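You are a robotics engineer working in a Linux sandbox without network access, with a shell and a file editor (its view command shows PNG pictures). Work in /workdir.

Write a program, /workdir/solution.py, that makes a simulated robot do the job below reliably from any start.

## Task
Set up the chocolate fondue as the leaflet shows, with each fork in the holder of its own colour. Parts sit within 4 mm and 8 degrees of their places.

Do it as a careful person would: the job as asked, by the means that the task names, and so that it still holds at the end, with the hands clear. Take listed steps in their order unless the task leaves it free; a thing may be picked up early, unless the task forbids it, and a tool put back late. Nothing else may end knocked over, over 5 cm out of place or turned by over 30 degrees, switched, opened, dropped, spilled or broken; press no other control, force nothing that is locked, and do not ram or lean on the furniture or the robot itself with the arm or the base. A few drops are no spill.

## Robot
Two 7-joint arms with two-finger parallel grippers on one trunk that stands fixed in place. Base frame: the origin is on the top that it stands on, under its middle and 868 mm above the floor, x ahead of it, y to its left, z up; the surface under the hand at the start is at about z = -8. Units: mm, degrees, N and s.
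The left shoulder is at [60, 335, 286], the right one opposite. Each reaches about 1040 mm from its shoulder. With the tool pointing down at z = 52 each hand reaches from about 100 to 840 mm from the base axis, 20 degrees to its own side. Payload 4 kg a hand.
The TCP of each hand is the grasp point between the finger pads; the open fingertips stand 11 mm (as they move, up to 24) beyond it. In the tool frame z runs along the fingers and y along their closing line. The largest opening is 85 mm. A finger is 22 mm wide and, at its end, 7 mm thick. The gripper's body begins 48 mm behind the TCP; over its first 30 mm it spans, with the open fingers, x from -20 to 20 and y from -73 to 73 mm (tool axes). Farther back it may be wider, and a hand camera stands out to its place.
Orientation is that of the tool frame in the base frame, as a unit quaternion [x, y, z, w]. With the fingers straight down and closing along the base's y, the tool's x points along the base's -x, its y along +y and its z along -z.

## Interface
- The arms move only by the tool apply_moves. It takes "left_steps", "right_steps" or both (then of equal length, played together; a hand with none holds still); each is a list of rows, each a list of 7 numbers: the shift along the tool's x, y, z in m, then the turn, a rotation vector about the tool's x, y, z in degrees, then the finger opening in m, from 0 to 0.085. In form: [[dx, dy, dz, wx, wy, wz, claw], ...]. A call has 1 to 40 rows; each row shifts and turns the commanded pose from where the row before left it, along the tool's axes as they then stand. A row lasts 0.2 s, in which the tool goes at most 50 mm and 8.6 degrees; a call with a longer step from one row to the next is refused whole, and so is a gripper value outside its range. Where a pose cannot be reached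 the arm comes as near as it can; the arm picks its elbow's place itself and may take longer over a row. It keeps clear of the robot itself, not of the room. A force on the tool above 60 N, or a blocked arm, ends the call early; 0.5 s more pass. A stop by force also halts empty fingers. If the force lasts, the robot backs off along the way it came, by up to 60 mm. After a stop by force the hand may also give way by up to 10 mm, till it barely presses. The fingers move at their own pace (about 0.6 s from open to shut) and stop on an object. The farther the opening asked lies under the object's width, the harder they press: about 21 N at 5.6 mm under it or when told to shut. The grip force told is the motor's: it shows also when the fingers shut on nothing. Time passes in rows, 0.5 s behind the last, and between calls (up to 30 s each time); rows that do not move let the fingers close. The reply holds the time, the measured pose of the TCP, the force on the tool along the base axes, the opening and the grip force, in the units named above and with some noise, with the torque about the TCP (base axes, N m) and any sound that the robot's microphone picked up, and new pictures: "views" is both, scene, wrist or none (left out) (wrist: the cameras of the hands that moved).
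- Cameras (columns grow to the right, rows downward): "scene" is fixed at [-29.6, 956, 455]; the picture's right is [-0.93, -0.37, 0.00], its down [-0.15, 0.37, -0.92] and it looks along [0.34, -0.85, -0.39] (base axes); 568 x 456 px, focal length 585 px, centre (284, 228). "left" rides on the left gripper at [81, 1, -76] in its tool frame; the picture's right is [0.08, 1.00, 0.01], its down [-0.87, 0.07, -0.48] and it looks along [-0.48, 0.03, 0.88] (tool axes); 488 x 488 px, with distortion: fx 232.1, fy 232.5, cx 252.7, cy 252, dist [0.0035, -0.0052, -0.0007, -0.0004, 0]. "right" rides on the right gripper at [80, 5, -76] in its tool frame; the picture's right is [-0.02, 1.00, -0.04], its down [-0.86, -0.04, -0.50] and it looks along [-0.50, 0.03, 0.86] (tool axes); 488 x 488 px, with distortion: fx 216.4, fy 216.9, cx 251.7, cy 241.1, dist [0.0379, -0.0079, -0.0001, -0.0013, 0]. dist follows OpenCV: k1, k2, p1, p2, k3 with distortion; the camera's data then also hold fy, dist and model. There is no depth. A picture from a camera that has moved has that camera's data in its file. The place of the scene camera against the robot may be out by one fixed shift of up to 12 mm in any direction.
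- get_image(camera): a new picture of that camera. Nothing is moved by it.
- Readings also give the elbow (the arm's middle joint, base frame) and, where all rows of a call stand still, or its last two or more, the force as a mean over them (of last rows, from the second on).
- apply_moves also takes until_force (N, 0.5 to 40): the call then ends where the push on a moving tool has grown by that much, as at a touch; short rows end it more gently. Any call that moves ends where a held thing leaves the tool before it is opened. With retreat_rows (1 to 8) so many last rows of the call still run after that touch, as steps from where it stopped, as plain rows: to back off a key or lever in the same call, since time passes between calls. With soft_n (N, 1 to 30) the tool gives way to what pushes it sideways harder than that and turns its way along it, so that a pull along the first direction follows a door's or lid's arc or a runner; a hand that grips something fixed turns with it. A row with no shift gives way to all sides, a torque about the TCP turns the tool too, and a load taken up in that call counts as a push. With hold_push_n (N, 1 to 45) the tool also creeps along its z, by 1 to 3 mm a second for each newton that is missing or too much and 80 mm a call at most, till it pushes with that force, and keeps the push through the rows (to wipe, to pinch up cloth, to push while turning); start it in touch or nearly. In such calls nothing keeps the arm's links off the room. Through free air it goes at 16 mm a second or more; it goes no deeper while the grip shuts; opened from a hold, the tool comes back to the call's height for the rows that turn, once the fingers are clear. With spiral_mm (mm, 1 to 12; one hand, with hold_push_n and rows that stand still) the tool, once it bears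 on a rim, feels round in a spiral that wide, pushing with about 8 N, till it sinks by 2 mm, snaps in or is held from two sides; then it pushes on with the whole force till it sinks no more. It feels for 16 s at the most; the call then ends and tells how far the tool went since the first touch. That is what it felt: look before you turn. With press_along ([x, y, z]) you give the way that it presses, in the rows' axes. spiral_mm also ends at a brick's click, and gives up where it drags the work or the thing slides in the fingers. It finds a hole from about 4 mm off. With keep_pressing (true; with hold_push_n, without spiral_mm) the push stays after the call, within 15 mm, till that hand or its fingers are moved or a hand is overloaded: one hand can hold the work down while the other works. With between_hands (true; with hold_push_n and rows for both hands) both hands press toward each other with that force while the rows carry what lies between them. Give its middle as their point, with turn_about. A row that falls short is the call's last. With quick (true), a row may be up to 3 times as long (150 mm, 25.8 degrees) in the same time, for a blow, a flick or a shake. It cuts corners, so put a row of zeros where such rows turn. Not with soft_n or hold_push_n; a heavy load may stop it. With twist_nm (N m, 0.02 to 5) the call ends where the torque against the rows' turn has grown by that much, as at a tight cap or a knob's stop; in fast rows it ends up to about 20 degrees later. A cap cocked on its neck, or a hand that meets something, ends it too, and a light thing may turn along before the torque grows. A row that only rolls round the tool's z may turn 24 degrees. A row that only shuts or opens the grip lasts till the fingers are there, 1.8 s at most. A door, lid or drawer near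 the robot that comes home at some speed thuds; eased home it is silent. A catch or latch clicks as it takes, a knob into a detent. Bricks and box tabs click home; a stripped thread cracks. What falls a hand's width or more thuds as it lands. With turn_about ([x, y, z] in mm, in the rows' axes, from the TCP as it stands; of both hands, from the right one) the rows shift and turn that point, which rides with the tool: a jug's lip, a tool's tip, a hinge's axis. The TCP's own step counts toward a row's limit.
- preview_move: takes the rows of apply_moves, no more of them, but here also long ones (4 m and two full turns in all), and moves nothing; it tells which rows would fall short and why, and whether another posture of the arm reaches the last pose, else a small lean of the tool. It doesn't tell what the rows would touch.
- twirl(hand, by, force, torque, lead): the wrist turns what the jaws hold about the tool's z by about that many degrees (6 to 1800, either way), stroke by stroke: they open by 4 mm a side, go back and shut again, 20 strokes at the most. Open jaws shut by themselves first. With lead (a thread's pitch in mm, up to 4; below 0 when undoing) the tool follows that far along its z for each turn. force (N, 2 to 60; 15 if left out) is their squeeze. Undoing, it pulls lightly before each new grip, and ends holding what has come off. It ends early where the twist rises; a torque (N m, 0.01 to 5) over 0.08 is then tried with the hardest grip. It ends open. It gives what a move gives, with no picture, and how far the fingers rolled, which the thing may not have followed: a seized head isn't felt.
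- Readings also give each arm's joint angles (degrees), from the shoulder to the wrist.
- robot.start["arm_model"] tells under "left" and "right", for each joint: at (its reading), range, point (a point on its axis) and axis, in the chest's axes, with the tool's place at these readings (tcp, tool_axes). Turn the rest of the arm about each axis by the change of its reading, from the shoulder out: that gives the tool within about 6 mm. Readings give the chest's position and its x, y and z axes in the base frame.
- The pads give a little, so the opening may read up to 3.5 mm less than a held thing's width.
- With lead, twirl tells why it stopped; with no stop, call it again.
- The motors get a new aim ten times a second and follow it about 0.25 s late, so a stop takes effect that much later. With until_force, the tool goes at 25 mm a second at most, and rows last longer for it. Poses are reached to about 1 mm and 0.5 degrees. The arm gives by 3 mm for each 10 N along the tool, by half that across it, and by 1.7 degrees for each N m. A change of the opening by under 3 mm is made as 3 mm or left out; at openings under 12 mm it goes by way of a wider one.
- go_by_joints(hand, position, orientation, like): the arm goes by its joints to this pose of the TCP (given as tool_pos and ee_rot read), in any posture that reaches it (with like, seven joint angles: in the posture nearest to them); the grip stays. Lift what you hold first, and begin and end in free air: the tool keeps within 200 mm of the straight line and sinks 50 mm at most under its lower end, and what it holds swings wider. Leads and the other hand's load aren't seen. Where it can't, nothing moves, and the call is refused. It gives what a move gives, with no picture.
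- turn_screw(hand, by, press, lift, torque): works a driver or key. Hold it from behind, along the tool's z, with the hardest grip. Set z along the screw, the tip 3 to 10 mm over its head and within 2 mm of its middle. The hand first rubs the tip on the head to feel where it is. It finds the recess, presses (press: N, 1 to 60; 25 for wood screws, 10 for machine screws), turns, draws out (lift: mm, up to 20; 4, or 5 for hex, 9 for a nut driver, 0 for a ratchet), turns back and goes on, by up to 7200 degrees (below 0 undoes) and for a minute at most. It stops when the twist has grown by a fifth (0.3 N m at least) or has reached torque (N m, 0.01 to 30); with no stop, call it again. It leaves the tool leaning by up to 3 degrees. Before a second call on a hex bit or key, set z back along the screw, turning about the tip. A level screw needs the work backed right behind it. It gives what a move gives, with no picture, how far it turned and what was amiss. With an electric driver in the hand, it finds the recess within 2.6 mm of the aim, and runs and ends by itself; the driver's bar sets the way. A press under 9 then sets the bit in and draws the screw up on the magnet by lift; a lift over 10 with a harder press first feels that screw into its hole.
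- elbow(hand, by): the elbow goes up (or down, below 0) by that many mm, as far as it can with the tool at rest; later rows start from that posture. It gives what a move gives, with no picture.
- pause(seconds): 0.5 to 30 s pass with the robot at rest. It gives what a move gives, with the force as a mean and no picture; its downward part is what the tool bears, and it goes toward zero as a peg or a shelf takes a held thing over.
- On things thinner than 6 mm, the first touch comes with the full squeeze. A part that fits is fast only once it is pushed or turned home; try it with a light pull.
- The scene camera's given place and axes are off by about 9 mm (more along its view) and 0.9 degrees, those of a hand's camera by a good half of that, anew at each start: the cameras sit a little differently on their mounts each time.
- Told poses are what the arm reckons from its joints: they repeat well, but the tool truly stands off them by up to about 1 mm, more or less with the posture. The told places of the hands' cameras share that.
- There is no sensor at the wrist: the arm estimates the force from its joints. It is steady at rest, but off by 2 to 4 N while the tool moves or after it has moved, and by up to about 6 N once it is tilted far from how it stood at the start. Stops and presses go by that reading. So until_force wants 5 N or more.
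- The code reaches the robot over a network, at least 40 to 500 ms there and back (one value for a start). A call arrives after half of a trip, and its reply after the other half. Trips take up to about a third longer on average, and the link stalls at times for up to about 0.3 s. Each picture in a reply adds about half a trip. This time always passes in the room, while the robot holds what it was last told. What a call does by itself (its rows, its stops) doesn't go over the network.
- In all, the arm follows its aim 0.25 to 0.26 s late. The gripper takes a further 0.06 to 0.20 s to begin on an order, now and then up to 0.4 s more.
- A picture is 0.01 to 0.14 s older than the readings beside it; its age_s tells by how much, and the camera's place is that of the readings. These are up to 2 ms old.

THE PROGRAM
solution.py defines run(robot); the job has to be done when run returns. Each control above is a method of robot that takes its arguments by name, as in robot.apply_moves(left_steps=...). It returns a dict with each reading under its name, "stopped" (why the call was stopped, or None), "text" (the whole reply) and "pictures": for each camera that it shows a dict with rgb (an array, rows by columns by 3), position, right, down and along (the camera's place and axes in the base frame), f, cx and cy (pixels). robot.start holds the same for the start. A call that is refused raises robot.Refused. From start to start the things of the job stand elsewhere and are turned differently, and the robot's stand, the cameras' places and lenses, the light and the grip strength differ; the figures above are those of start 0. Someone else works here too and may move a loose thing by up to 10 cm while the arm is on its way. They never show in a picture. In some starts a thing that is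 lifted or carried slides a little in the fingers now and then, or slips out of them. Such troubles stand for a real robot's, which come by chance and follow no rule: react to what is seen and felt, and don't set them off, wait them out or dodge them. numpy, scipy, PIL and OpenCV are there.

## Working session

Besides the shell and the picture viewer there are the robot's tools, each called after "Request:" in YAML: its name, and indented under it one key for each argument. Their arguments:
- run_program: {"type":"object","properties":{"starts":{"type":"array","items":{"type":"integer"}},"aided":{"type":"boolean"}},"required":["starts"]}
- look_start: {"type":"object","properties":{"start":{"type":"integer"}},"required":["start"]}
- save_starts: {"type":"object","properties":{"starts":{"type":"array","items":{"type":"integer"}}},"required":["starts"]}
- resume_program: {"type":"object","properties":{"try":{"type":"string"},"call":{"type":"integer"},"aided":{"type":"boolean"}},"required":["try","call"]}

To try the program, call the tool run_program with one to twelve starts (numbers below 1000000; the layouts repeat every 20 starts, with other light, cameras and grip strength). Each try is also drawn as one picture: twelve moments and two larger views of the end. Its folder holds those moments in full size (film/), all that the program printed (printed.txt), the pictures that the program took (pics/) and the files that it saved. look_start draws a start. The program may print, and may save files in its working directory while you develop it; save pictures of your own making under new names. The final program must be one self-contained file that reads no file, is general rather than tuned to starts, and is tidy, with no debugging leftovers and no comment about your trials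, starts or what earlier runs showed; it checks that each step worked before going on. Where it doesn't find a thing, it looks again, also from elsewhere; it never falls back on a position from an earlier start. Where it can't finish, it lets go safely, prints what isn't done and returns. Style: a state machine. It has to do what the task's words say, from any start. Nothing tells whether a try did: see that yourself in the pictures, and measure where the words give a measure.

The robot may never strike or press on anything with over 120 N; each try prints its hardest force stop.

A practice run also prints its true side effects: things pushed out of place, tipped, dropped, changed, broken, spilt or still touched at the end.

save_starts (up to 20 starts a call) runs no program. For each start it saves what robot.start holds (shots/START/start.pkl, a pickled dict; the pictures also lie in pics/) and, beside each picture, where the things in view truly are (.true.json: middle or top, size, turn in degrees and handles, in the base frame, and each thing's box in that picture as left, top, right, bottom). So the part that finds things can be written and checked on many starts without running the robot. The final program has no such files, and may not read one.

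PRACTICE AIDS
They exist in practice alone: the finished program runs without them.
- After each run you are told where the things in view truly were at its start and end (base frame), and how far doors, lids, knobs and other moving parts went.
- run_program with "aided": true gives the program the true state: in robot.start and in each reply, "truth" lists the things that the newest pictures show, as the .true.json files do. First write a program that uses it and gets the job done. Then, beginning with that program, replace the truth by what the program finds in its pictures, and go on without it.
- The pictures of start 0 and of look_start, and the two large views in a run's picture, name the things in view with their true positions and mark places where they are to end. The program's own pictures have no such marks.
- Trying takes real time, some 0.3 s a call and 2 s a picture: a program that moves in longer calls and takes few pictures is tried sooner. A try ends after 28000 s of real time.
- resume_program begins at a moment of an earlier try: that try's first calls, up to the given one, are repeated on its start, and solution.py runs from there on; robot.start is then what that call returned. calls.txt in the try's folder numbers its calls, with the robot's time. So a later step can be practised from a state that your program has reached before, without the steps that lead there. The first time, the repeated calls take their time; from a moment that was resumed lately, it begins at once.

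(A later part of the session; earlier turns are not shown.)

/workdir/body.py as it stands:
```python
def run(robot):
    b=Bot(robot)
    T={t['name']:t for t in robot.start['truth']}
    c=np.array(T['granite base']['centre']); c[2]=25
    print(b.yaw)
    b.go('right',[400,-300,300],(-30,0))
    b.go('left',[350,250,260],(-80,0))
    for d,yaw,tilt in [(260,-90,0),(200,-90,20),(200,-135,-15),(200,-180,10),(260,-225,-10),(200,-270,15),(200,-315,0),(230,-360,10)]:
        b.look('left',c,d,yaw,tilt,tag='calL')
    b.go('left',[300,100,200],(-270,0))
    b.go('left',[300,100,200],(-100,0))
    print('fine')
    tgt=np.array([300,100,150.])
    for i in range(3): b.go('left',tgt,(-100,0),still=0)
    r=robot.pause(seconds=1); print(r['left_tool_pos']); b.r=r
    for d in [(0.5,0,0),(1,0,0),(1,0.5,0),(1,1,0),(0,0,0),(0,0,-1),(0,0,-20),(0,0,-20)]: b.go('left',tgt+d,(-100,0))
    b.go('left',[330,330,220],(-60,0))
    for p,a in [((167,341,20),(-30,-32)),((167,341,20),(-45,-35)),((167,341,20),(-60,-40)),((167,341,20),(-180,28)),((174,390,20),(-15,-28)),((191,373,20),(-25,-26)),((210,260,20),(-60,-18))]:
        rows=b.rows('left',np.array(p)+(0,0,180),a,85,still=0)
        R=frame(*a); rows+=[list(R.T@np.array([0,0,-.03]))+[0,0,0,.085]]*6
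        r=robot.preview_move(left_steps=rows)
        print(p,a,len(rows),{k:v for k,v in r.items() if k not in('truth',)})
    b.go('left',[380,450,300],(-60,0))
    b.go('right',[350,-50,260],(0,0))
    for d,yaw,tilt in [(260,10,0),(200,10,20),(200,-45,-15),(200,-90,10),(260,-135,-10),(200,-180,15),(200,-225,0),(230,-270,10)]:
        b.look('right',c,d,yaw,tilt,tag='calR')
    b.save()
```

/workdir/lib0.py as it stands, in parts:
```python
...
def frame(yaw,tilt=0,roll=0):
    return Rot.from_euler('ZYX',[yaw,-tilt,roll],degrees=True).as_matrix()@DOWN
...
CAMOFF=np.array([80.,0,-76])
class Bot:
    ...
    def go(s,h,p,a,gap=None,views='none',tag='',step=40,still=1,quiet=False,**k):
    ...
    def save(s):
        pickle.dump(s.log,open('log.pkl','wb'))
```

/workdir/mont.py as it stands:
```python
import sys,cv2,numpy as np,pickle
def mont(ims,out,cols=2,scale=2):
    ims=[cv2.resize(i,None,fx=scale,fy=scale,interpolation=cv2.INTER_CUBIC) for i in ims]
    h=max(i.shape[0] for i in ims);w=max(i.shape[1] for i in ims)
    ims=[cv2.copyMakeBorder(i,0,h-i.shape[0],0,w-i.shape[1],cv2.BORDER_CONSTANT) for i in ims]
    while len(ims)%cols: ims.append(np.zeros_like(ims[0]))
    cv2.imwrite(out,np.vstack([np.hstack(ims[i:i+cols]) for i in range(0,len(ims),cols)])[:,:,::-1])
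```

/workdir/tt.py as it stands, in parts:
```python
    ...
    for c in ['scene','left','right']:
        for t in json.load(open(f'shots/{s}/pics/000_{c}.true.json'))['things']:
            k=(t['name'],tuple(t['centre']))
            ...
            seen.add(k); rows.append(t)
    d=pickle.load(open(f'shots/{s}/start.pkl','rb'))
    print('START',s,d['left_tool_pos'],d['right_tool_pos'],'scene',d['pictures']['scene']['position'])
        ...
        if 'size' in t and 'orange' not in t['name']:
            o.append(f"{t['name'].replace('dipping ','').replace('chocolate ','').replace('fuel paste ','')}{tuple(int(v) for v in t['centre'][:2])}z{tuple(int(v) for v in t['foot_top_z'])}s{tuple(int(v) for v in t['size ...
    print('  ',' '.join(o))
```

```bash
cd /workdir
cat > vis0.py <<'E'
import numpy as np, cv2, pickle
from scipy.optimize import least_squares
from scipy.spatial.transform import Rotation as Rot
class View:
    def __init__(s,pic,corr=np.zeros(6)):
        s.rgb=np.ascontiguousarray(pic['rgb']); s.R0=Rot.from_matrix(np.array([pic['right'],pic['down'],pic['along']]).T).as_matrix(); s.c0=np.array(pic['position'],float)
        s.f=np.array([pic['f'],pic.get('fy',pic['f'])]); s.pp=np.array([pic['cx'],pic['cy']])-0.5; s.dist=np.array(pic.get('dist',np.zeros(5)),float)
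        s.gray=s.rgb.astype(np.float32).mean(2); s.set(corr)
    def set(s,corr):
        s.R=s.R0@Rot.from_rotvec(corr[3:6],degrees=True).as_matrix(); s.c=s.c0+s.R0@corr[:3]
    def distort(s,x,y):
        k1,k2,p1,p2,k3=s.dist; r2=np.minimum(x*x+y*y,4.); g=1+r2*(k1+r2*(k2+r2*k3))
        return x*g+2*p1*x*y+p2*(r2+2*x*x), y*g+p1*(r2+2*y*y)+2*p2*x*y
    def project(s,P):
        q=(np.asarray(P)-s.c)@s.R; z=np.maximum(q[...,2],1e-3)
        return np.stack(s.distort(q[...,0]/z,q[...,1]/z),-1)*s.f+s.pp
    def local_rays(s,uv):
        t=(np.asarray(uv,float)-s.pp)/s.f; q=t.copy()
        for _ in range(6): q+=t-np.stack(s.distort(q[...,0],q[...,1]),-1)
        return np.concatenate([q,np.ones(q.shape[:-1]+(1,))],-1)
    def on_plane(s,uv,z):
        d=s.local_rays(uv)@s.R.T
        return s.c+d*((z-s.c[2])/d[...,2])[...,None]
    def sample(s,img,P):
        uv=s.project(P).astype(np.float32)
        return cv2.remap(img,uv[...,0],uv[...,1],cv2.INTER_LINEAR,borderMode=cv2.BORDER_CONSTANT)
def grid(c,yaw,z,hx,hy,res):
    a=np.radians(yaw); X,Y=np.meshgrid(np.arange(-hx,hx+1e-6,res),np.arange(-hy,hy+1e-6,res))
    return np.stack([c[0]+X*np.cos(a)-Y*np.sin(a),c[1]+X*np.sin(a)+Y*np.cos(a),np.full_like(X,z)],-1)
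def match(a,b,pts,half,search,thr=0.7):
    out=[]
    for x,y in pts:
        t=a[y-half:y+half+1,x-half:x+half+1]
        if t.min()<=0 or t.std()<8: out.append((np.nan,np.nan)); continue
        m=half+search; x0,y0=max(x-m,0),max(y-m,0)
        r=cv2.matchTemplate(b[y0:y+m+1,x0:x+m+1],t,cv2.TM_CCOEFF_NORMED)
        _,best,_,(i,j)=cv2.minMaxLoc(r)
        if best<thr or not(0<i<r.shape[1]-1 and 0<j<r.shape[0]-1): out.append((np.nan,np.nan)); continue
        dx=0.5*(r[j,i-1]-r[j,i+1])/(r[j,i-1]-2*best+r[j,i+1]); dy=0.5*(r[j-1,i]-r[j+1,i])/(r[j-1,i]-2*best+r[j+1,i])
        out.append((x0+i+dx+half,y0+j+dy+half))
    return np.array(out)
def calib(views,c,yaw,z,intr=False,verbose=True):
    corr=np.zeros(6); own=np.zeros((len(views),6)); res=0.7
    f0=views[0].f.copy(); 
    for it,search in enumerate((26,6,3)):
        G=grid(c,yaw,z,150,100,res); O=[v.sample(v.gray,G) for v in views]
        H,W=O[0].shape
        pts=np.array([(x,y) for x in range(int(38/res),W-int(38/res),20) for y in range(int(32/res),H-int(32/res),20)])
        def world(p): return G[0,0]+np.outer(p[:,0],G[0,1]-G[0,0])+np.outer(p[:,1],G[1,0]-G[0,0])
        uv=[views[0].project(world(pts))]+[v.project(world(match(O[0],o,pts,12,search))) for v,o in zip(views[1:],O[1:])]
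        rays=np.array([v.local_rays(u) for v,u in zip(views,uv)]); ok=np.isfinite(rays[...,0]); keep=ok.sum(0)>=3; rays=np.nan_to_num(rays[:,keep],nan=1.); ok=ok[:,keep]
        free=it>0
        def fun(x,raw=False):
            P=[]; o=x[8:].reshape(-1,6) if free else own
            for v,r,e in zip(views,rays,o):
                v.set(x[:6]+e); d=(r*[1/(1+x[7]),1/(1+x[7]),1])@v.R.T; P.append((v.c+d*((x[6]-v.c[2])/d[:,2])[:,None])[:,:2])
            P=np.array(P); M=(P*ok[...,None]).sum(0)/ok.sum(0)[:,None]; r=(P-M)[ok].ravel()
            if raw: return r
            r=r/0.25; r=r/(1+(r/2)**2)**.25
            return np.concatenate([r,x[:3]/5,x[3:6]/.6,[x[7]/(0.02 if intr else 1e-5)],(o/[.35,.35,.35,.06,.06,.06]).ravel()])
        x0=np.concatenate([corr,[z,0],own.ravel() if free else []])
        r=least_squares(fun,x0,x_scale='jac',max_nfev=15); x=r.x; corr=x[:6]; z=x[6]
        if free: own=x[8:].reshape(-1,6)
        e=fun(x,True)
        if verbose: print(it,ok.sum(1),'corr',corr.round(2),'z',z.round(2),'df',x[7].round(4),'med',np.median(abs(e)).round(3))
    if verbose: print(own.round(2)); print('sd',np.sqrt(np.diag(np.linalg.inv(r.jac.T@r.jac)))[:8].round(3))
    return corr,z,own
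if __name__=='__main__':
    L=pickle.load(open('runs/004_start0/log.pkl','rb'))
    import time
    for h in ('left','right'):
      for intr in (False,True):
        V=[View(r['pictures'][h]) for t,c,r in L if c==h]
        t=time.time(); corr,z,own=calib(V,(283,75),-87,22,intr); print(time.time()-t)
E
python3 vis0.py
```

```text
0 [166 154 163 161 164 152 159 158] corr [ 1.54 -3.69  4.77 -0.41 -0.03 -0.05] z 21.47 df 0.0 med 0.101
1 [164 151 163 158 164 150 156 156] corr [ 1.83 -3.7   5.67 -0.4  -0.16  0.1 ] z 21.86 df 0.0 med 0.028
2 [164 150 162 155 164 150 156 155] corr [ 1.83 -3.68  5.46 -0.4  -0.15  0.09] z 21.83 df 0.0 med 0.025
[[ 0.15 -0.08  0.34  0.04  0.01  0.02]
 [-0.16 -0.12  0.14  0.05 -0.01  0.01]
 [-0.02 -0.1  -0.07  0.04 -0.01 -0.02]
 [ 0.03 -0.01 -0.03 -0.01 -0.01 -0.04]
 [-0.1   0.02  0.08 -0.01 -0.   -0.  ]
 [ 0.05  0.26 -0.32 -0.07 -0.01 -0.01]
 [ 0.07 -0.01 -0.18 -0.02  0.    0.01]
 [-0.01  0.03  0.06 -0.02  0.02  0.04]]
sd [0.233 0.436 1.071 0.028 0.082 0.113 0.703 0.   ]
0.9479856491088867
0 [166 154 163 161 164 152 159 158] corr [ 1.55 -3.72  4.77 -0.41 -0.03 -0.05] z 21.46 df 0.0009 med 0.1
1 [164 151 163 158 164 151 156 156] corr [ 1.82 -3.73  5.7  -0.4  -0.16  0.1 ] z 21.83 df 0.0001 med 0.028
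2 [164 150 162 155 164 150 156 155] corr [ 1.83 -3.7   5.47 -0.4  -0.15  0.09] z 21.82 df 0.0001 med 0.025
[[ 0.15 -0.09  0.34  0.04  0.01  0.02]
 [-0.15 -0.12  0.14  0.05 -0.01  0.01]
 [-0.03 -0.1  -0.08  0.04 -0.01 -0.02]
 [ 0.03 -0.01 -0.03 -0.01 -0.01 -0.04]
 [-0.09  0.02  0.08 -0.01 -0.   -0.  ]
 [ 0.05  0.26 -0.32 -0.07 -0.01 -0.01]
 [ 0.06 -0.01 -0.18 -0.02  0.    0.01]
 [-0.01  0.03  0.06 -0.02  0.02  0.04]]
sd [2.330e-01 4.470e-01 1.072e+00 2.900e-02 8.200e-02 1.140e-01 7.050e-01
 1.000e-03]
0.8650054931640625
0 [169 165 168 159 166 156 165 163] corr [-1.18  0.97  1.04  0.38 -0.68  0.28] z 21.73 df 0.0 med 0.105
1 [164 162 161 152 161 155 157 160] corr [-1.86  0.77  1.62  0.38 -0.39 -0.12] z 21.94 df -0.0 med 0.028
2 [162 160 160 152 159 152 157 158] corr [-1.82  0.92  1.24  0.38 -0.41 -0.08] z 21.98 df 0.0 med 0.024
[[-0.17 -0.07  0.17 -0.02 -0.01 -0.01]
 [ 0.05  0.21 -0.3  -0.06  0.02  0.02]
 [ 0.    0.02 -0.26  0.01  0.01  0.02]
 [ 0.19 -0.06  0.07  0.03  0.01  0.02]
 [-0.08 -0.18  0.33  0.01 -0.   -0.  ]
 [ 0.05 -0.1   0.14  0.04  0.01 -0.01]
 [-0.07  0.2  -0.01  0.01 -0.03 -0.03]
 [ 0.01 -0.01 -0.13 -0.02 -0.03 -0.01]]
sd [0.234 0.466 1.074 0.029 0.082 0.11  0.717 0.   ]
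0.8515174388885498
0 [169 165 168 159 166 156 165 163] corr [-1.18  0.93  1.05  0.38 -0.68  0.28] z 21.72 df 0.0008 med 0.105
1 [163 161 161 152 161 155 157 159] corr [-1.85  0.78  1.61  0.38 -0.4  -0.11] z 21.95 df -0.0 med 0.028
2 [162 160 160 152 159 152 157 158] corr [-1.82  0.91  1.24  0.38 -0.41 -0.08] z 21.97 df 0.0001 med 0.024
[[-0.17 -0.07  0.16 -0.02 -0.01 -0.01]
 [ 0.05  0.21 -0.3  -0.06  0.02  0.02]
 [ 0.    0.02 -0.26  0.01  0.01  0.02]
 [ 0.19 -0.06  0.07  0.03  0.01  0.02]
 [-0.08 -0.18  0.32  0.01 -0.   -0.  ]
 [ 0.05 -0.1   0.14  0.04  0.01 -0.01]
 [-0.07  0.2  -0.01  0.01 -0.03 -0.03]
 [ 0.01 -0.01 -0.13 -0.02 -0.03 -0.01]]
sd [2.340e-01 4.770e-01 1.075e+00 3.000e-02 8.200e-02 1.100e-01 7.200e-01
 1.000e-03]
0.9007835388183594
```

```bash
cd /workdir; cat > meas.py <<'E'
from vis0 import *
from mont import mont
L4=pickle.load(open('runs/004_start0/log.pkl','rb')); L3=pickle.load(open('runs/003_start0/log.pkl','rb'))
CORR={}; VV={}
for h in ('left','right'):
    V=[View(r['pictures'][h]) for t,c,r in L4 if c==h]
    CORR[h],z,own=calib(V,(283,75),-87,22,verbose=False); VV[h]=V
    for v,o in zip(V,own): v.set(CORR[h]+o)
V3=[View(r['pictures'][c],CORR[c]) for t,c,r in L3]
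pickle.dump((VV,V3,CORR),open('meas.pkl','wb'))
E
python3 meas.py; cat > m2.py <<'E'
from vis0 import *
from mont import mont
VV,V3,CORR=pickle.load(open('meas.pkl','rb'))
def crop(v,P,half,out=480):
    u=v.project(np.array(P,float)); 
    M=np.array([[-out/2/half,0,out/2+u[0]*out/2/half],[0,-out/2/half,out/2+u[1]*out/2/half]])
    return cv2.warpAffine(v.rgb,M,(out,out),flags=cv2.INTER_CUBIC)
def edges(v,P,T,reach):
    uv=v.project(P); t=v.project(P+0.1*T)-uv; t/=np.linalg.norm(t,axis=1)[:,None]; n=np.c_[t[:,1],-t[:,0]]
    k=np.arange(-reach-1,reach+1.01,0.25); S=(uv[:,None]+n[:,None]*k[None,:,None]).astype(np.float32)
    I=cv2.remap(np.sqrt(v.rgb.astype(np.float32)*255),S[...,0],S[...,1],cv2.INTER_CUBIC,borderMode=cv2.BORDER_REPLICATE)
    g=np.linalg.norm(I[:,4:]-I[:,:-4],axis=2); kk=k[2:-2]; i=np.argmax(g*np.exp(-.5*(kk/reach)**2),1); r=np.arange(len(P))
    ok=(i>0)&(i<len(kk)-1)&(uv.min(1)>3)&(uv.max(1)<484); i=np.clip(i,1,len(kk)-2); ok&=(g[r,i]>=g[r,i-1]-.5)&(g[r,i]>=g[r,i+1]-.5)&(g[r,i]>3)
    return uv+n*kk[i][:,None],n,ok
def circ(x,a): return np.c_[x[0]+x[3]*np.cos(a),x[1]+x[3]*np.sin(a),x[2]+0*a]
def fitc(V,x,reaches=(3,2,1.5,1.5),fixz=False,far=None):
    x=np.array(x,float); a=np.linspace(0,2*np.pi,60,endpoint=False); T=np.c_[-np.sin(a),np.cos(a),0*a]; z0=x[2]
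    for re in reaches:
        E=[list(edges(v,circ(x,a),T,re)) for v in V]
        if far is not None:
            for v,e in zip(V,E): e[2]&=(((circ(x,a)-v.c)[:,:2]*np.c_[np.cos(a),np.sin(a)]).sum(1)>0)==far
        f=lambda x: np.concatenate([((v.project(circ(x,a))-u)*n).sum(1)[ok] for v,(u,n,ok) in zip(V,E)]+[[(x[2]-z0)*(100 if fixz else 0.01)]])
        r=least_squares(f,x,loss='cauchy',f_scale=0.3); x=r.x
    return x.round(2),np.median(abs(r.fun)).round(2),len(r.fun)
if __name__=='__main__':
    V=VV['left']
    ims=[]
    for z in (22,28,36,61):
        G=grid((283,75),-87,z,140,90,0.3)
        im=np.median([v.sample(v.rgb,G) for v in V+VV['right']],0).astype(np.uint8)[::-1].copy()
        for x in range(-140,141,20): cv2.line(im,(int((x+140)/.3),0),(int((x+140)/.3),8),(255,0,0)); cv2.putText(im,str(x),(int((x+140)/.3)-10,20),0,.4,(255,0,0))
        for y in range(-80,81,20): cv2.line(im,(0,int((90-y)/.3)),(8,int((90-y)/.3)),(255,0,0)); cv2.putText(im,str(y),(10,int((90-y)/.3)+4),0,.4,(255,0,0))
        ims.append(im)
    mont(ims,'v/a.png',2,1)
E
python3 m2.py
```

```text
(no output)
```

View /workdir/v/a.png

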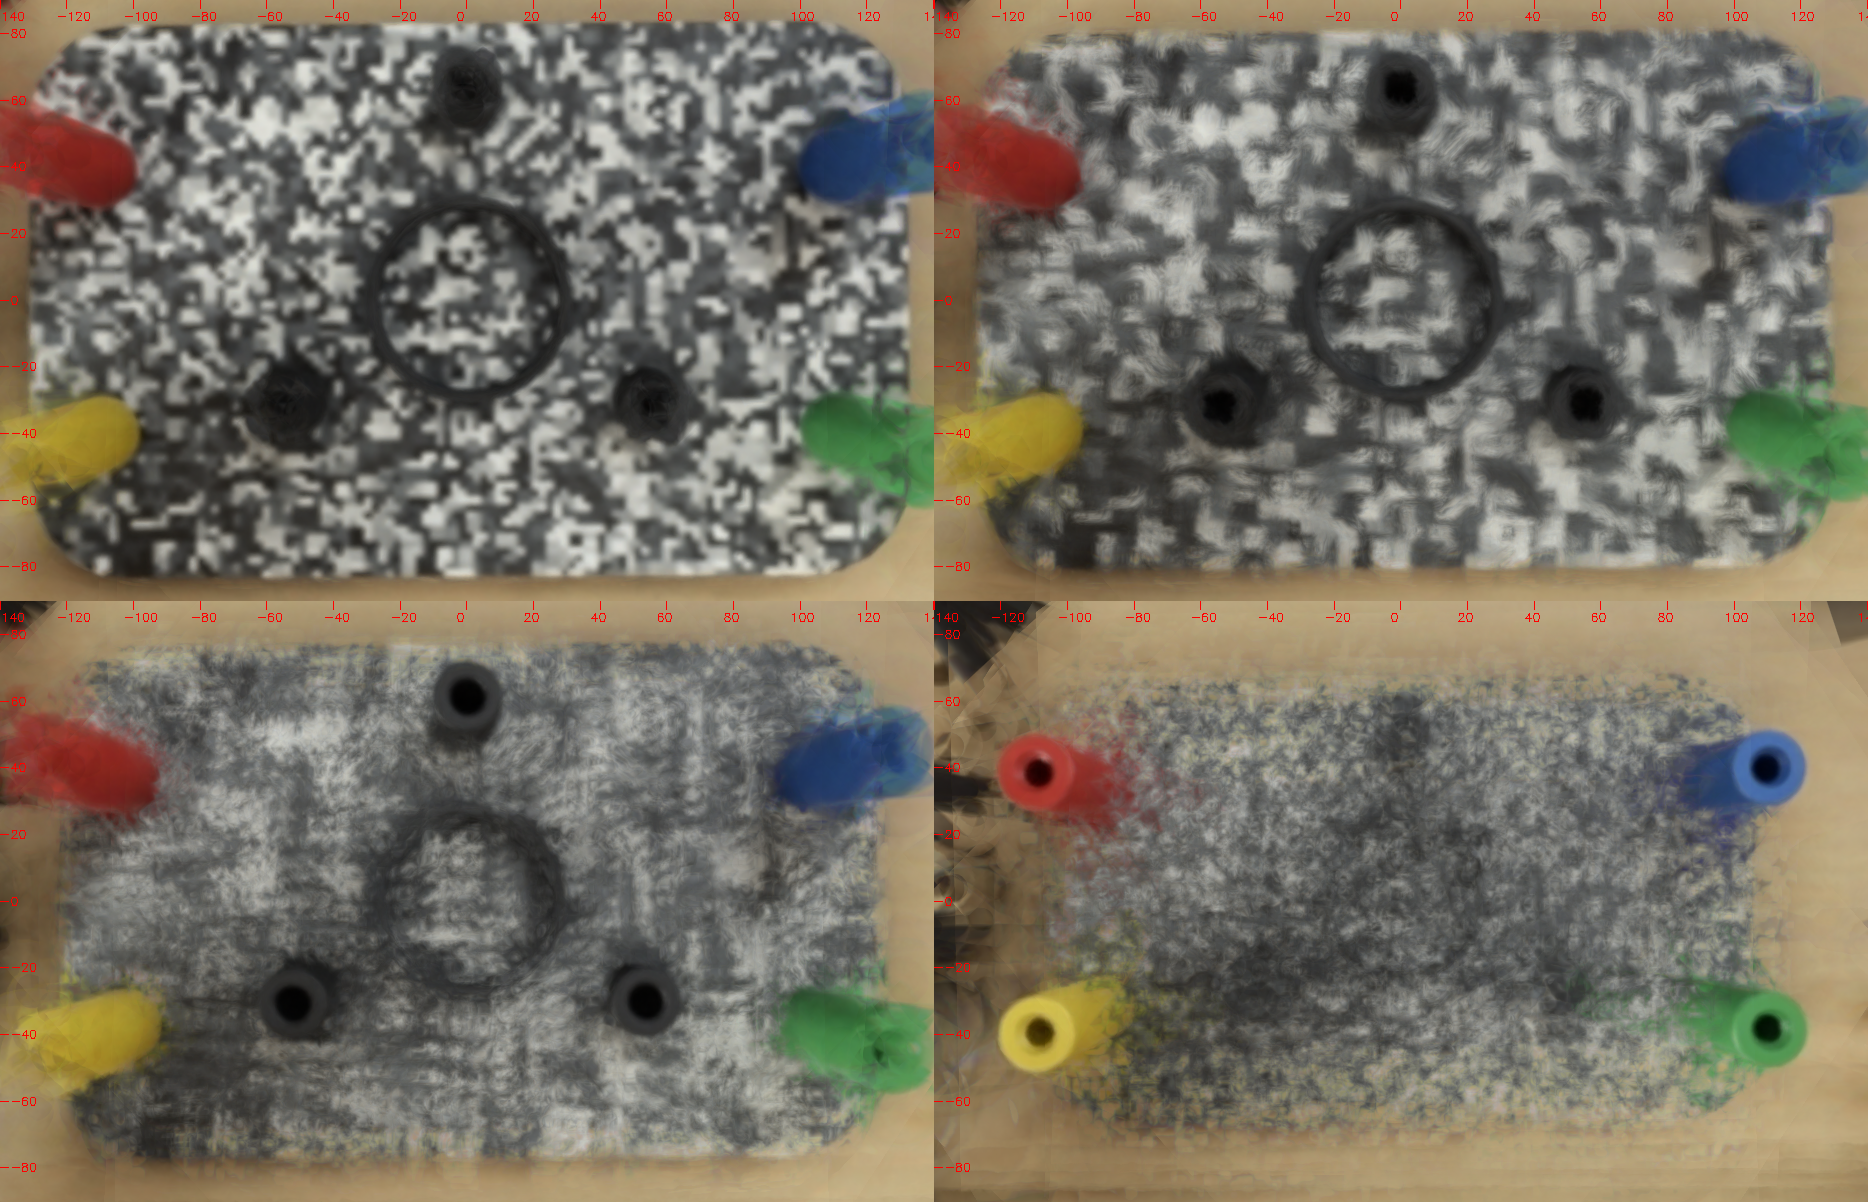

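```bash
cd /workdir; cat > m3.py <<'E'
from m2 import *
a=np.radians(-87); Rb=np.array([[np.cos(a),-np.sin(a)],[np.sin(a),np.cos(a)]])
W=lambda x,y: np.array([283,75])+Rb@[x,y]
def rep(name,V,x,local=True,**k):
    r,e,n=fitc(V,x,**k); print(name,(Rb.T@(r[:2]-[283,75])).round(2) if local else r[:2],'z',r[2],'r',r[3],e,n); return r
for h in VV:
    V=VV[h]
    for nm,x,y in (('red',-108.6,38.7),('yel',-108.4,-39.5),('blu',109.8,40),('gre',110.2,-38.3)):
        rep(h+nm+' out',V,[*W(x,y),61,11.3],far=True); 
        rep(h+nm+' in',V,[*W(x,y),61,6.3],far=False,reaches=(2,1.5,1.5))
    for x,y in ((0.2,61.3),(-52,-30.6),(53.7,-30)):
        rep('sock in',V,[*W(x,y),36,5.3]); rep('sock out',V,[*W(x,y),36,10.3],far=True)
    rep('seat out',V,[*W(.6,.3),27,30],far=True); rep('seat in',V,[*W(.6,.3),27,26.5],far=False)
V=V3
print('parts')
rep('flame out',[V[i] for i in (0,2,3)],[203,465,22,28],False); rep('flame in',[V[i] for i in (0,2,3)],[203,465,22,10.5],False)
rep('tub out',[V[i] for i in (2,3,4,5)],[269,489,37,21],False); rep('tub blue',[V[i] for i in (2,3,4,5)],[269,489,37,18.5],False)
rep('cup out',[V[i] for i in (6,7,8)],[225,268,29,25.5],False); rep('cup in',[V[i] for i in (6,7,8)],[225,268,29,22],False)
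ims=[crop(V[8],[225,268,20],70),crop(V[6],[225,268,20],50),crop(V[8],[313,238,55],70),crop(V[8],[378,233,55],70),crop(V[7],[261,240,90],40),crop(V[0],[203,465,20],70),crop(V[3],[269,489,25],70),crop(V[13],[241,-126,80],80)]
G=grid((318,385),0,23,85,85,170/479); ims.append(np.median([v.sample(v.rgb,G) for v in V[4:7]],0).astype(np.uint8)[::-1])
mont(ims,'v/a.png',3,1)
E
python3 m3.py
```

```text
leftred out [-110.2    39.14] z 60.67 r 11.17 0.22 173
leftred in [-108.6    38.55] z 62.59 r 5.81 0.23 87
leftyel out [-109.8   -39.65] z 60.72 r 11.34 0.24 202
leftyel in [-109.73  -39.59] z 61.93 r 6.34 0.19 126
leftblu out [110.41  40.51] z 60.59 r 11.27 0.06 199
leftblu in [110.56  40.5 ] z 62.15 r 6.43 0.21 122
leftgre out [110.88 -38.44] z 60.53 r 11.25 0.02 176
leftgre in [110.88 -38.29] z 62.05 r 6.33 0.19 100
sock in [-0.07 61.44] z 36.5 r 5.02 0.24 407
sock out [-0.07 61.49] z 36.75 r 10.27 0.24 215
sock in [-52.42 -30.56] z 36.27 r 5.08 0.02 408
sock out [-52.41 -30.39] z 36.38 r 10.44 0.22 182
sock in [ 53.37 -29.89] z 36.47 r 5.05 0.24 411
sock out [ 53.49 -29.75] z 36.43 r 10.4 0.22 227
seat out [0.21 0.52] z 26.77 r 30.46 0.23 244
seat in [0.19 0.28] z 26.76 r 26.74 0.15 101
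rightred out [-109.59   38.67] z 61.52 r 10.68 0.24 183
rightred in [-109.55   38.84] z 62.17 r 6.39 0.23 108
rightyel out [-109.22  -39.94] z 60.89 r 11.31 0.02 183
rightyel in [-109.18  -40.01] z 59.66 r 4.17 0.22 158
rightblu out [110.45  40.01] z 60.71 r 11.18 0.02 203
rightblu in [110.55  39.95] z 62.12 r 6.32 0.14 135
rightgre out [110.96 -38.64] z 60.56 r 11.28 0.02 222
rightgre in [111.03 -38.63] z 62.18 r 6.44 0.23 149
sock in [ 0.28 60.97] z 36.6 r 4.98 0.23 414
sock out [ 0.31 61.03] z 36.55 r 10.33 0.23 209
sock in [-51.85 -30.78] z 36.49 r 5.08 0.02 451
sock out [-51.88 -30.73] z 36.89 r 10.27 0.21 173
sock in [ 53.59 -30.13] z 36.54 r 4.95 0.02 424
sock out [ 53.64 -30.04] z 36.84 r 10.28 0.21 208
seat out [0.6  0.13] z 26.96 r 30.38 0.23 237
seat in [ 0.64 -0.02] z 26.69 r 26.68 0.23 118
parts
flame out [202.97 465.  ] z 21.15 r 28.15 0.24 93
flame in [203.08 464.96] z 19.04 r 10.59 0.17 92
tub out [269.84 488.86] z 36.58 r 20.75 0.24 183
tub blue [269.9  488.73] z 36.6 r 18.47 0.23 180
cup out [225.35 268.08] z 29.26 r 25.38 0.27 127
cup in [225.28 267.83] z 28.76 r 21.98 0.23 116
```

View /workdir/v/a.png

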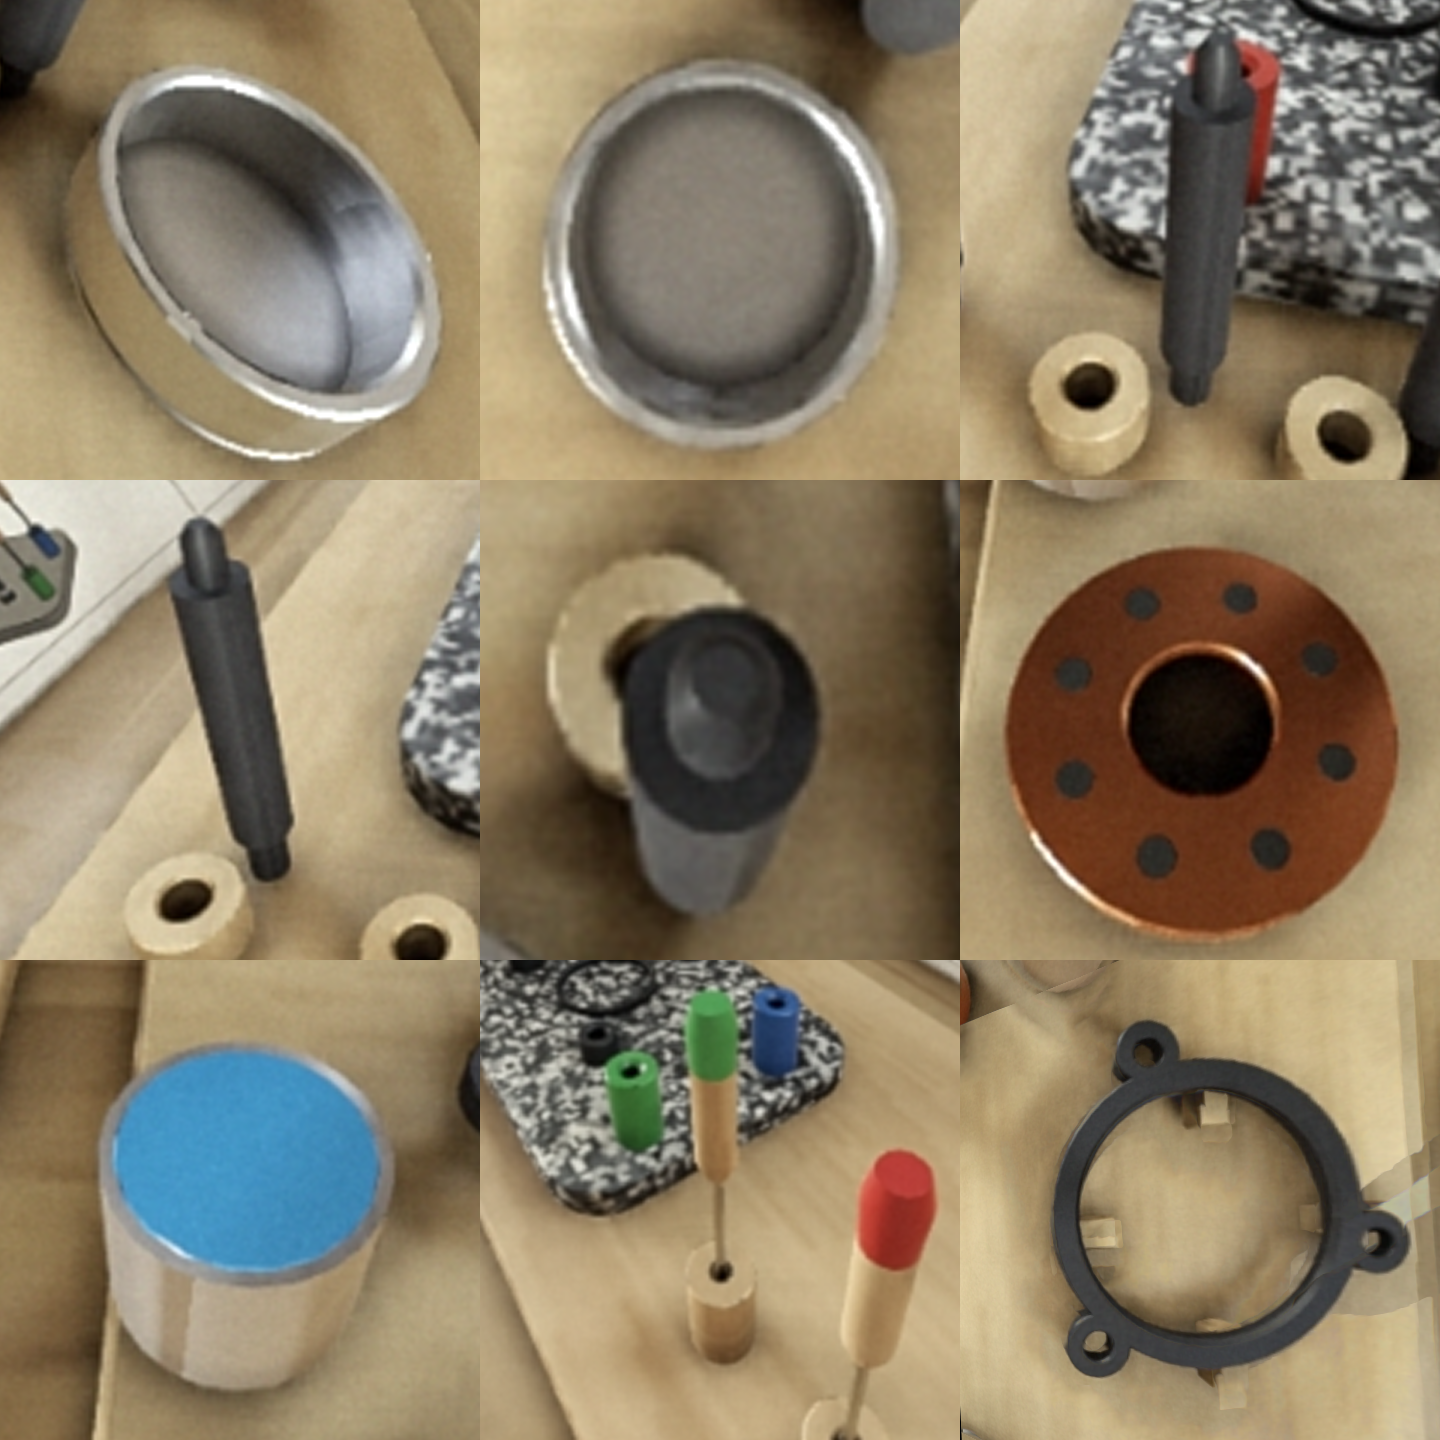

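```bash
cd /workdir
cat > m4.py <<'E'
from m2 import *
ims=[]
for s,h in ((2,'right'),(12,'right'),(16,'left')):
    d=pickle.load(open(f'shots/{s}/start.pkl','rb')); v=View(d['pictures']['scene'])
    p=np.array(d[h+'_tool_pos']); R=Rot.from_quat(d[h+'_ee_rot']).as_matrix()
    X,Z=np.meshgrid(np.arange(-130,130,.5),np.arange(-260,40,.5)); P=p+X[...,None]*R[:,0]+Z[...,None]*R[:,2]
    im=v.sample(v.rgb,P); im=(np.sqrt(im/255.)*255).astype(np.uint8)
    for x in range(-120,130,40): cv2.line(im,(2*(x+130),0),(2*(x+130),600),(255,0,0)); cv2.putText(im,str(x),(2*(x+130),595),0,.4,(255,0,0))
    for z in range(-240,40,40): cv2.line(im,(0,2*(z+260)),(520,2*(z+260)),(255,0,0)); cv2.putText(im,str(z),(0,2*(z+260)),0,.4,(255,0,0))
    ims.append(im)
mont(ims,'v/a.png',3,1)
def side(v,c,z0,z1,w,res):
    d=np.array(c)-v.c[:2]; d/=np.linalg.norm(d); n=np.array([-d[1],d[0],0])
    X,Z=np.meshgrid(np.arange(-w,w,res),np.arange(z1,z0,-res)); P=np.array([*c,0])+X[...,None]*n+Z[...,None]*[0,0,1]
    im=v.sample(v.rgb,P)
    for z in range(0,int(z1),10): cv2.line(im,(0,int((z1-z)/res)),(12,int((z1-z)/res)),(255,0,0)); cv2.putText(im,str(z),(12,int((z1-z)/res)+3),0,.35,(255,0,0))
    return im
ims=[]
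for s in range(20):
    d=pickle.load(open(f'shots/{s}/start.pkl','rb')); v=View(d['pictures']['right'])
    T=[t for c in ('right','scene','left') for t in __import__('json').load(open(f'shots/{s}/pics/000_{c}.true.json'))['things'] if t['name']=='leaflet']
    if not T: ims.append(cv2.resize(v.rgb[180:400][::-1,::-1],(360,130))); continue
    t=T[0]; a=np.radians(t['yaw']); u=np.array([np.cos(a),np.sin(a),0]); f=np.array([-u[1],u[0],0]); o=np.array([*t['centre'][:2],t['foot_top_z'][0]])-96*f
    X,Y=np.meshgrid(np.linspace(-210,210,360),np.linspace(150,0,130)); P=o+X[...,None]*u+Y[...,None]*(f*.47+[0,0,.88])
    ims.append(v.sample(v.rgb,P))
mont(ims,'v/b.png',4,1)
E
python3 m4.py
```

```text
(no output)
```

View /workdir/v/a.png

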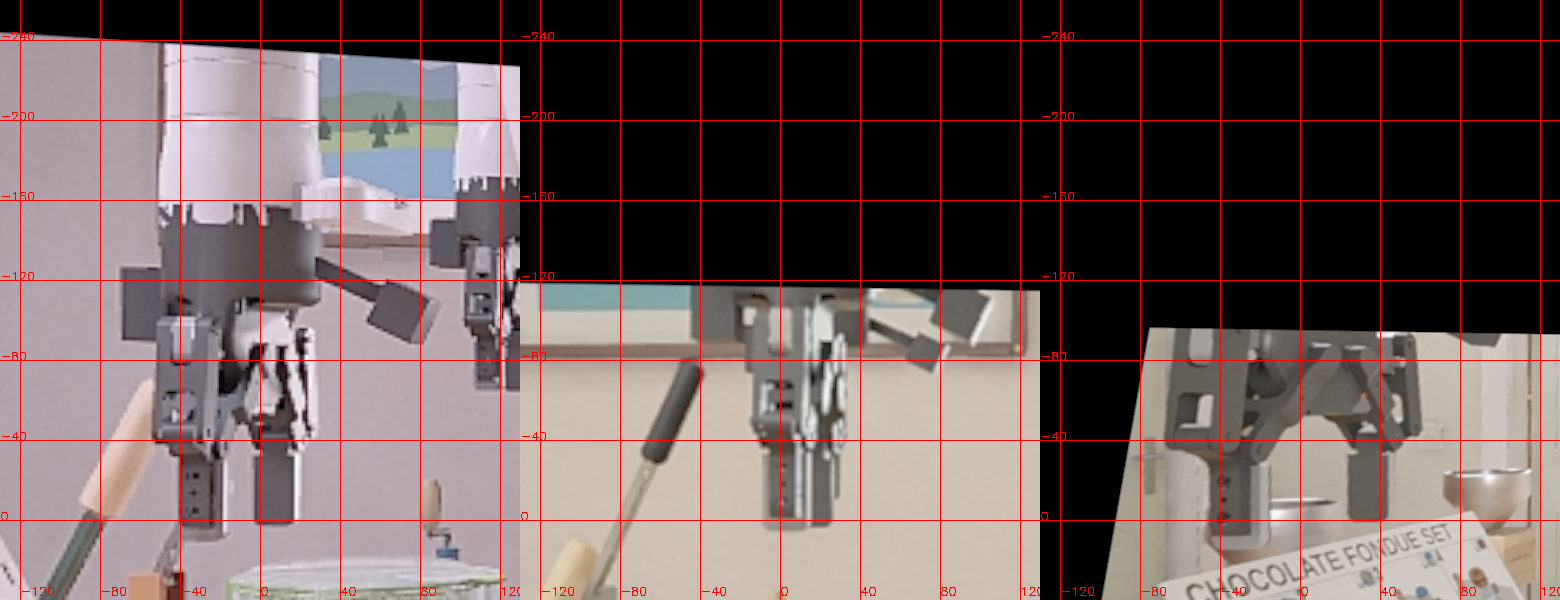

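View /workdir/v/b.png

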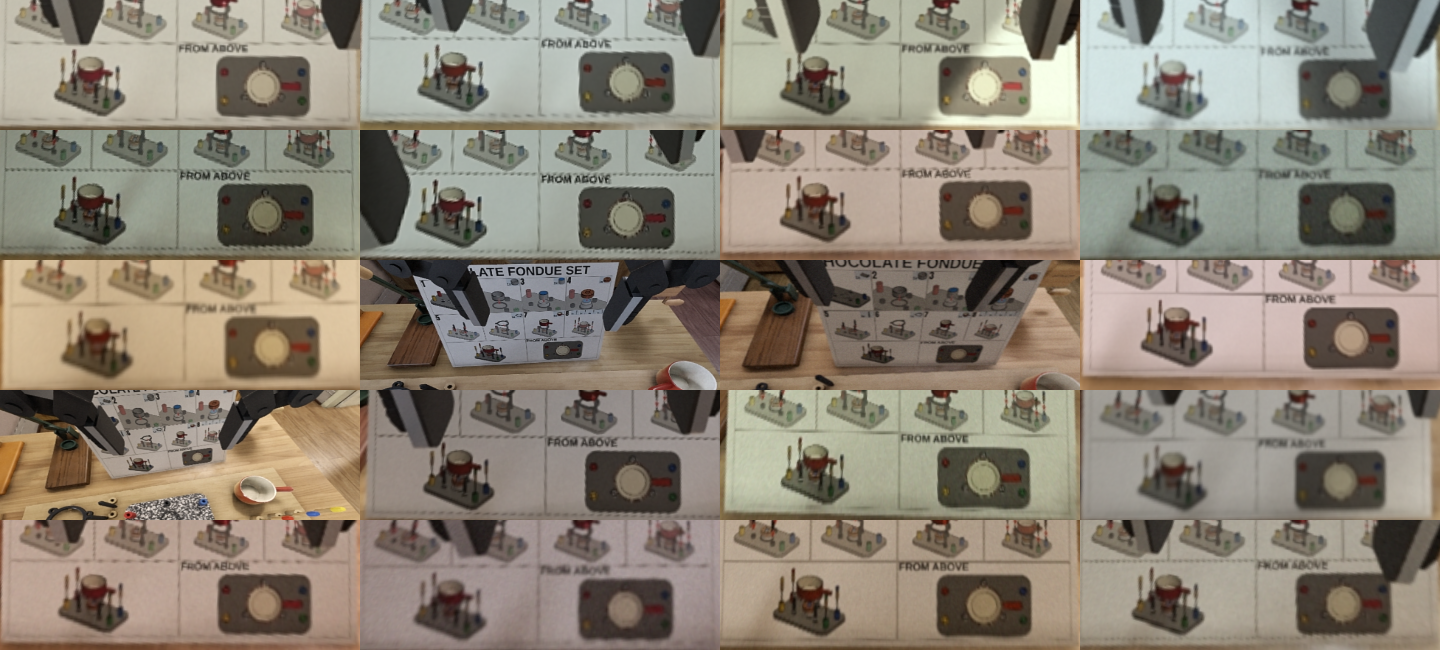

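```bash
cd /workdir
cat > body.py <<'E'
def run(robot):
    b=Bot(robot)
    b.log.append(('start','both',robot.start))
    def cam(h,c,yaw,tilt,tag):
        b.go(h,np.array(c,float)-frame(yaw,tilt)@CAMOFF,(yaw,tilt),views='wrist',tag=tag,still=2,quiet=True)
    b.go('right',[380,-330,330],(-70,0))
    b.go('left',[360,300,300],(-110,0))
    cam('left',[290,60,380],-110,-15,'first')
    T={t['name']:t for t in b.r['truth']}
    c=np.array(T['granite base']['centre'] if 'granite base' in T else [290,35,0.]); c[2]=25
    def look(h,d,yaw,tilt,tag):
        R=frame(yaw,tilt); a=np.radians(15)
        cam(h,c-d*(R@np.array([-np.sin(a),0,np.cos(a)])),yaw,tilt,tag)
    for d,yaw,tilt in [(250,-95,-10),(200,-95,25),(215,-140,-22),(200,-185,10),(230,-230,-20),(200,-275,25)]:
        look('left',d,yaw,tilt,'cal')
    print(b.r['left_joint angles'],b.r['left_elbow'])
    b.go('left',[320,c[1]+80,220],(-100,0))
    b.r=robot.elbow(hand='left',by=150); print(b.r['left_joint angles'],b.r['left_elbow'],b.r['left_tool_pos'])
    for x,y in [(380,210),(250,210),(250,340),(380,340),(380,470),(250,470)]:
        cam('left',[x,c[1]+y,280],-90,-10,'zone')
    b.go('left',[380,430,330],(-70,0))
    b.go('right',[350,-50,260],(0,0))
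    for d,yaw,tilt in [(250,5,-10),(200,5,25),(215,-40,-22),(200,-85,10),(230,-130,-20),(200,-175,25)]:
        look('right',d,yaw,tilt,'cal')
    print(b.r['right_joint angles'],b.r['right_elbow'])
    b.go('right',[320,c[1]-80,260],(-90,0))
    b.r=robot.elbow(hand='right',by=150); print(b.r['right_joint angles'],b.r['right_elbow'],b.r['right_tool_pos'])
    for x,y in [(380,-160),(250,-160),(250,-280),(380,-280),(380,-400),(250,-400)]:
        cam('right',[x,c[1]+y,330],-90,-10,'zone')
    print(b.r['right_joint angles'])
    b.save()
E
cat lib0.py body.py > solution.py
```

```text
(no output)
```

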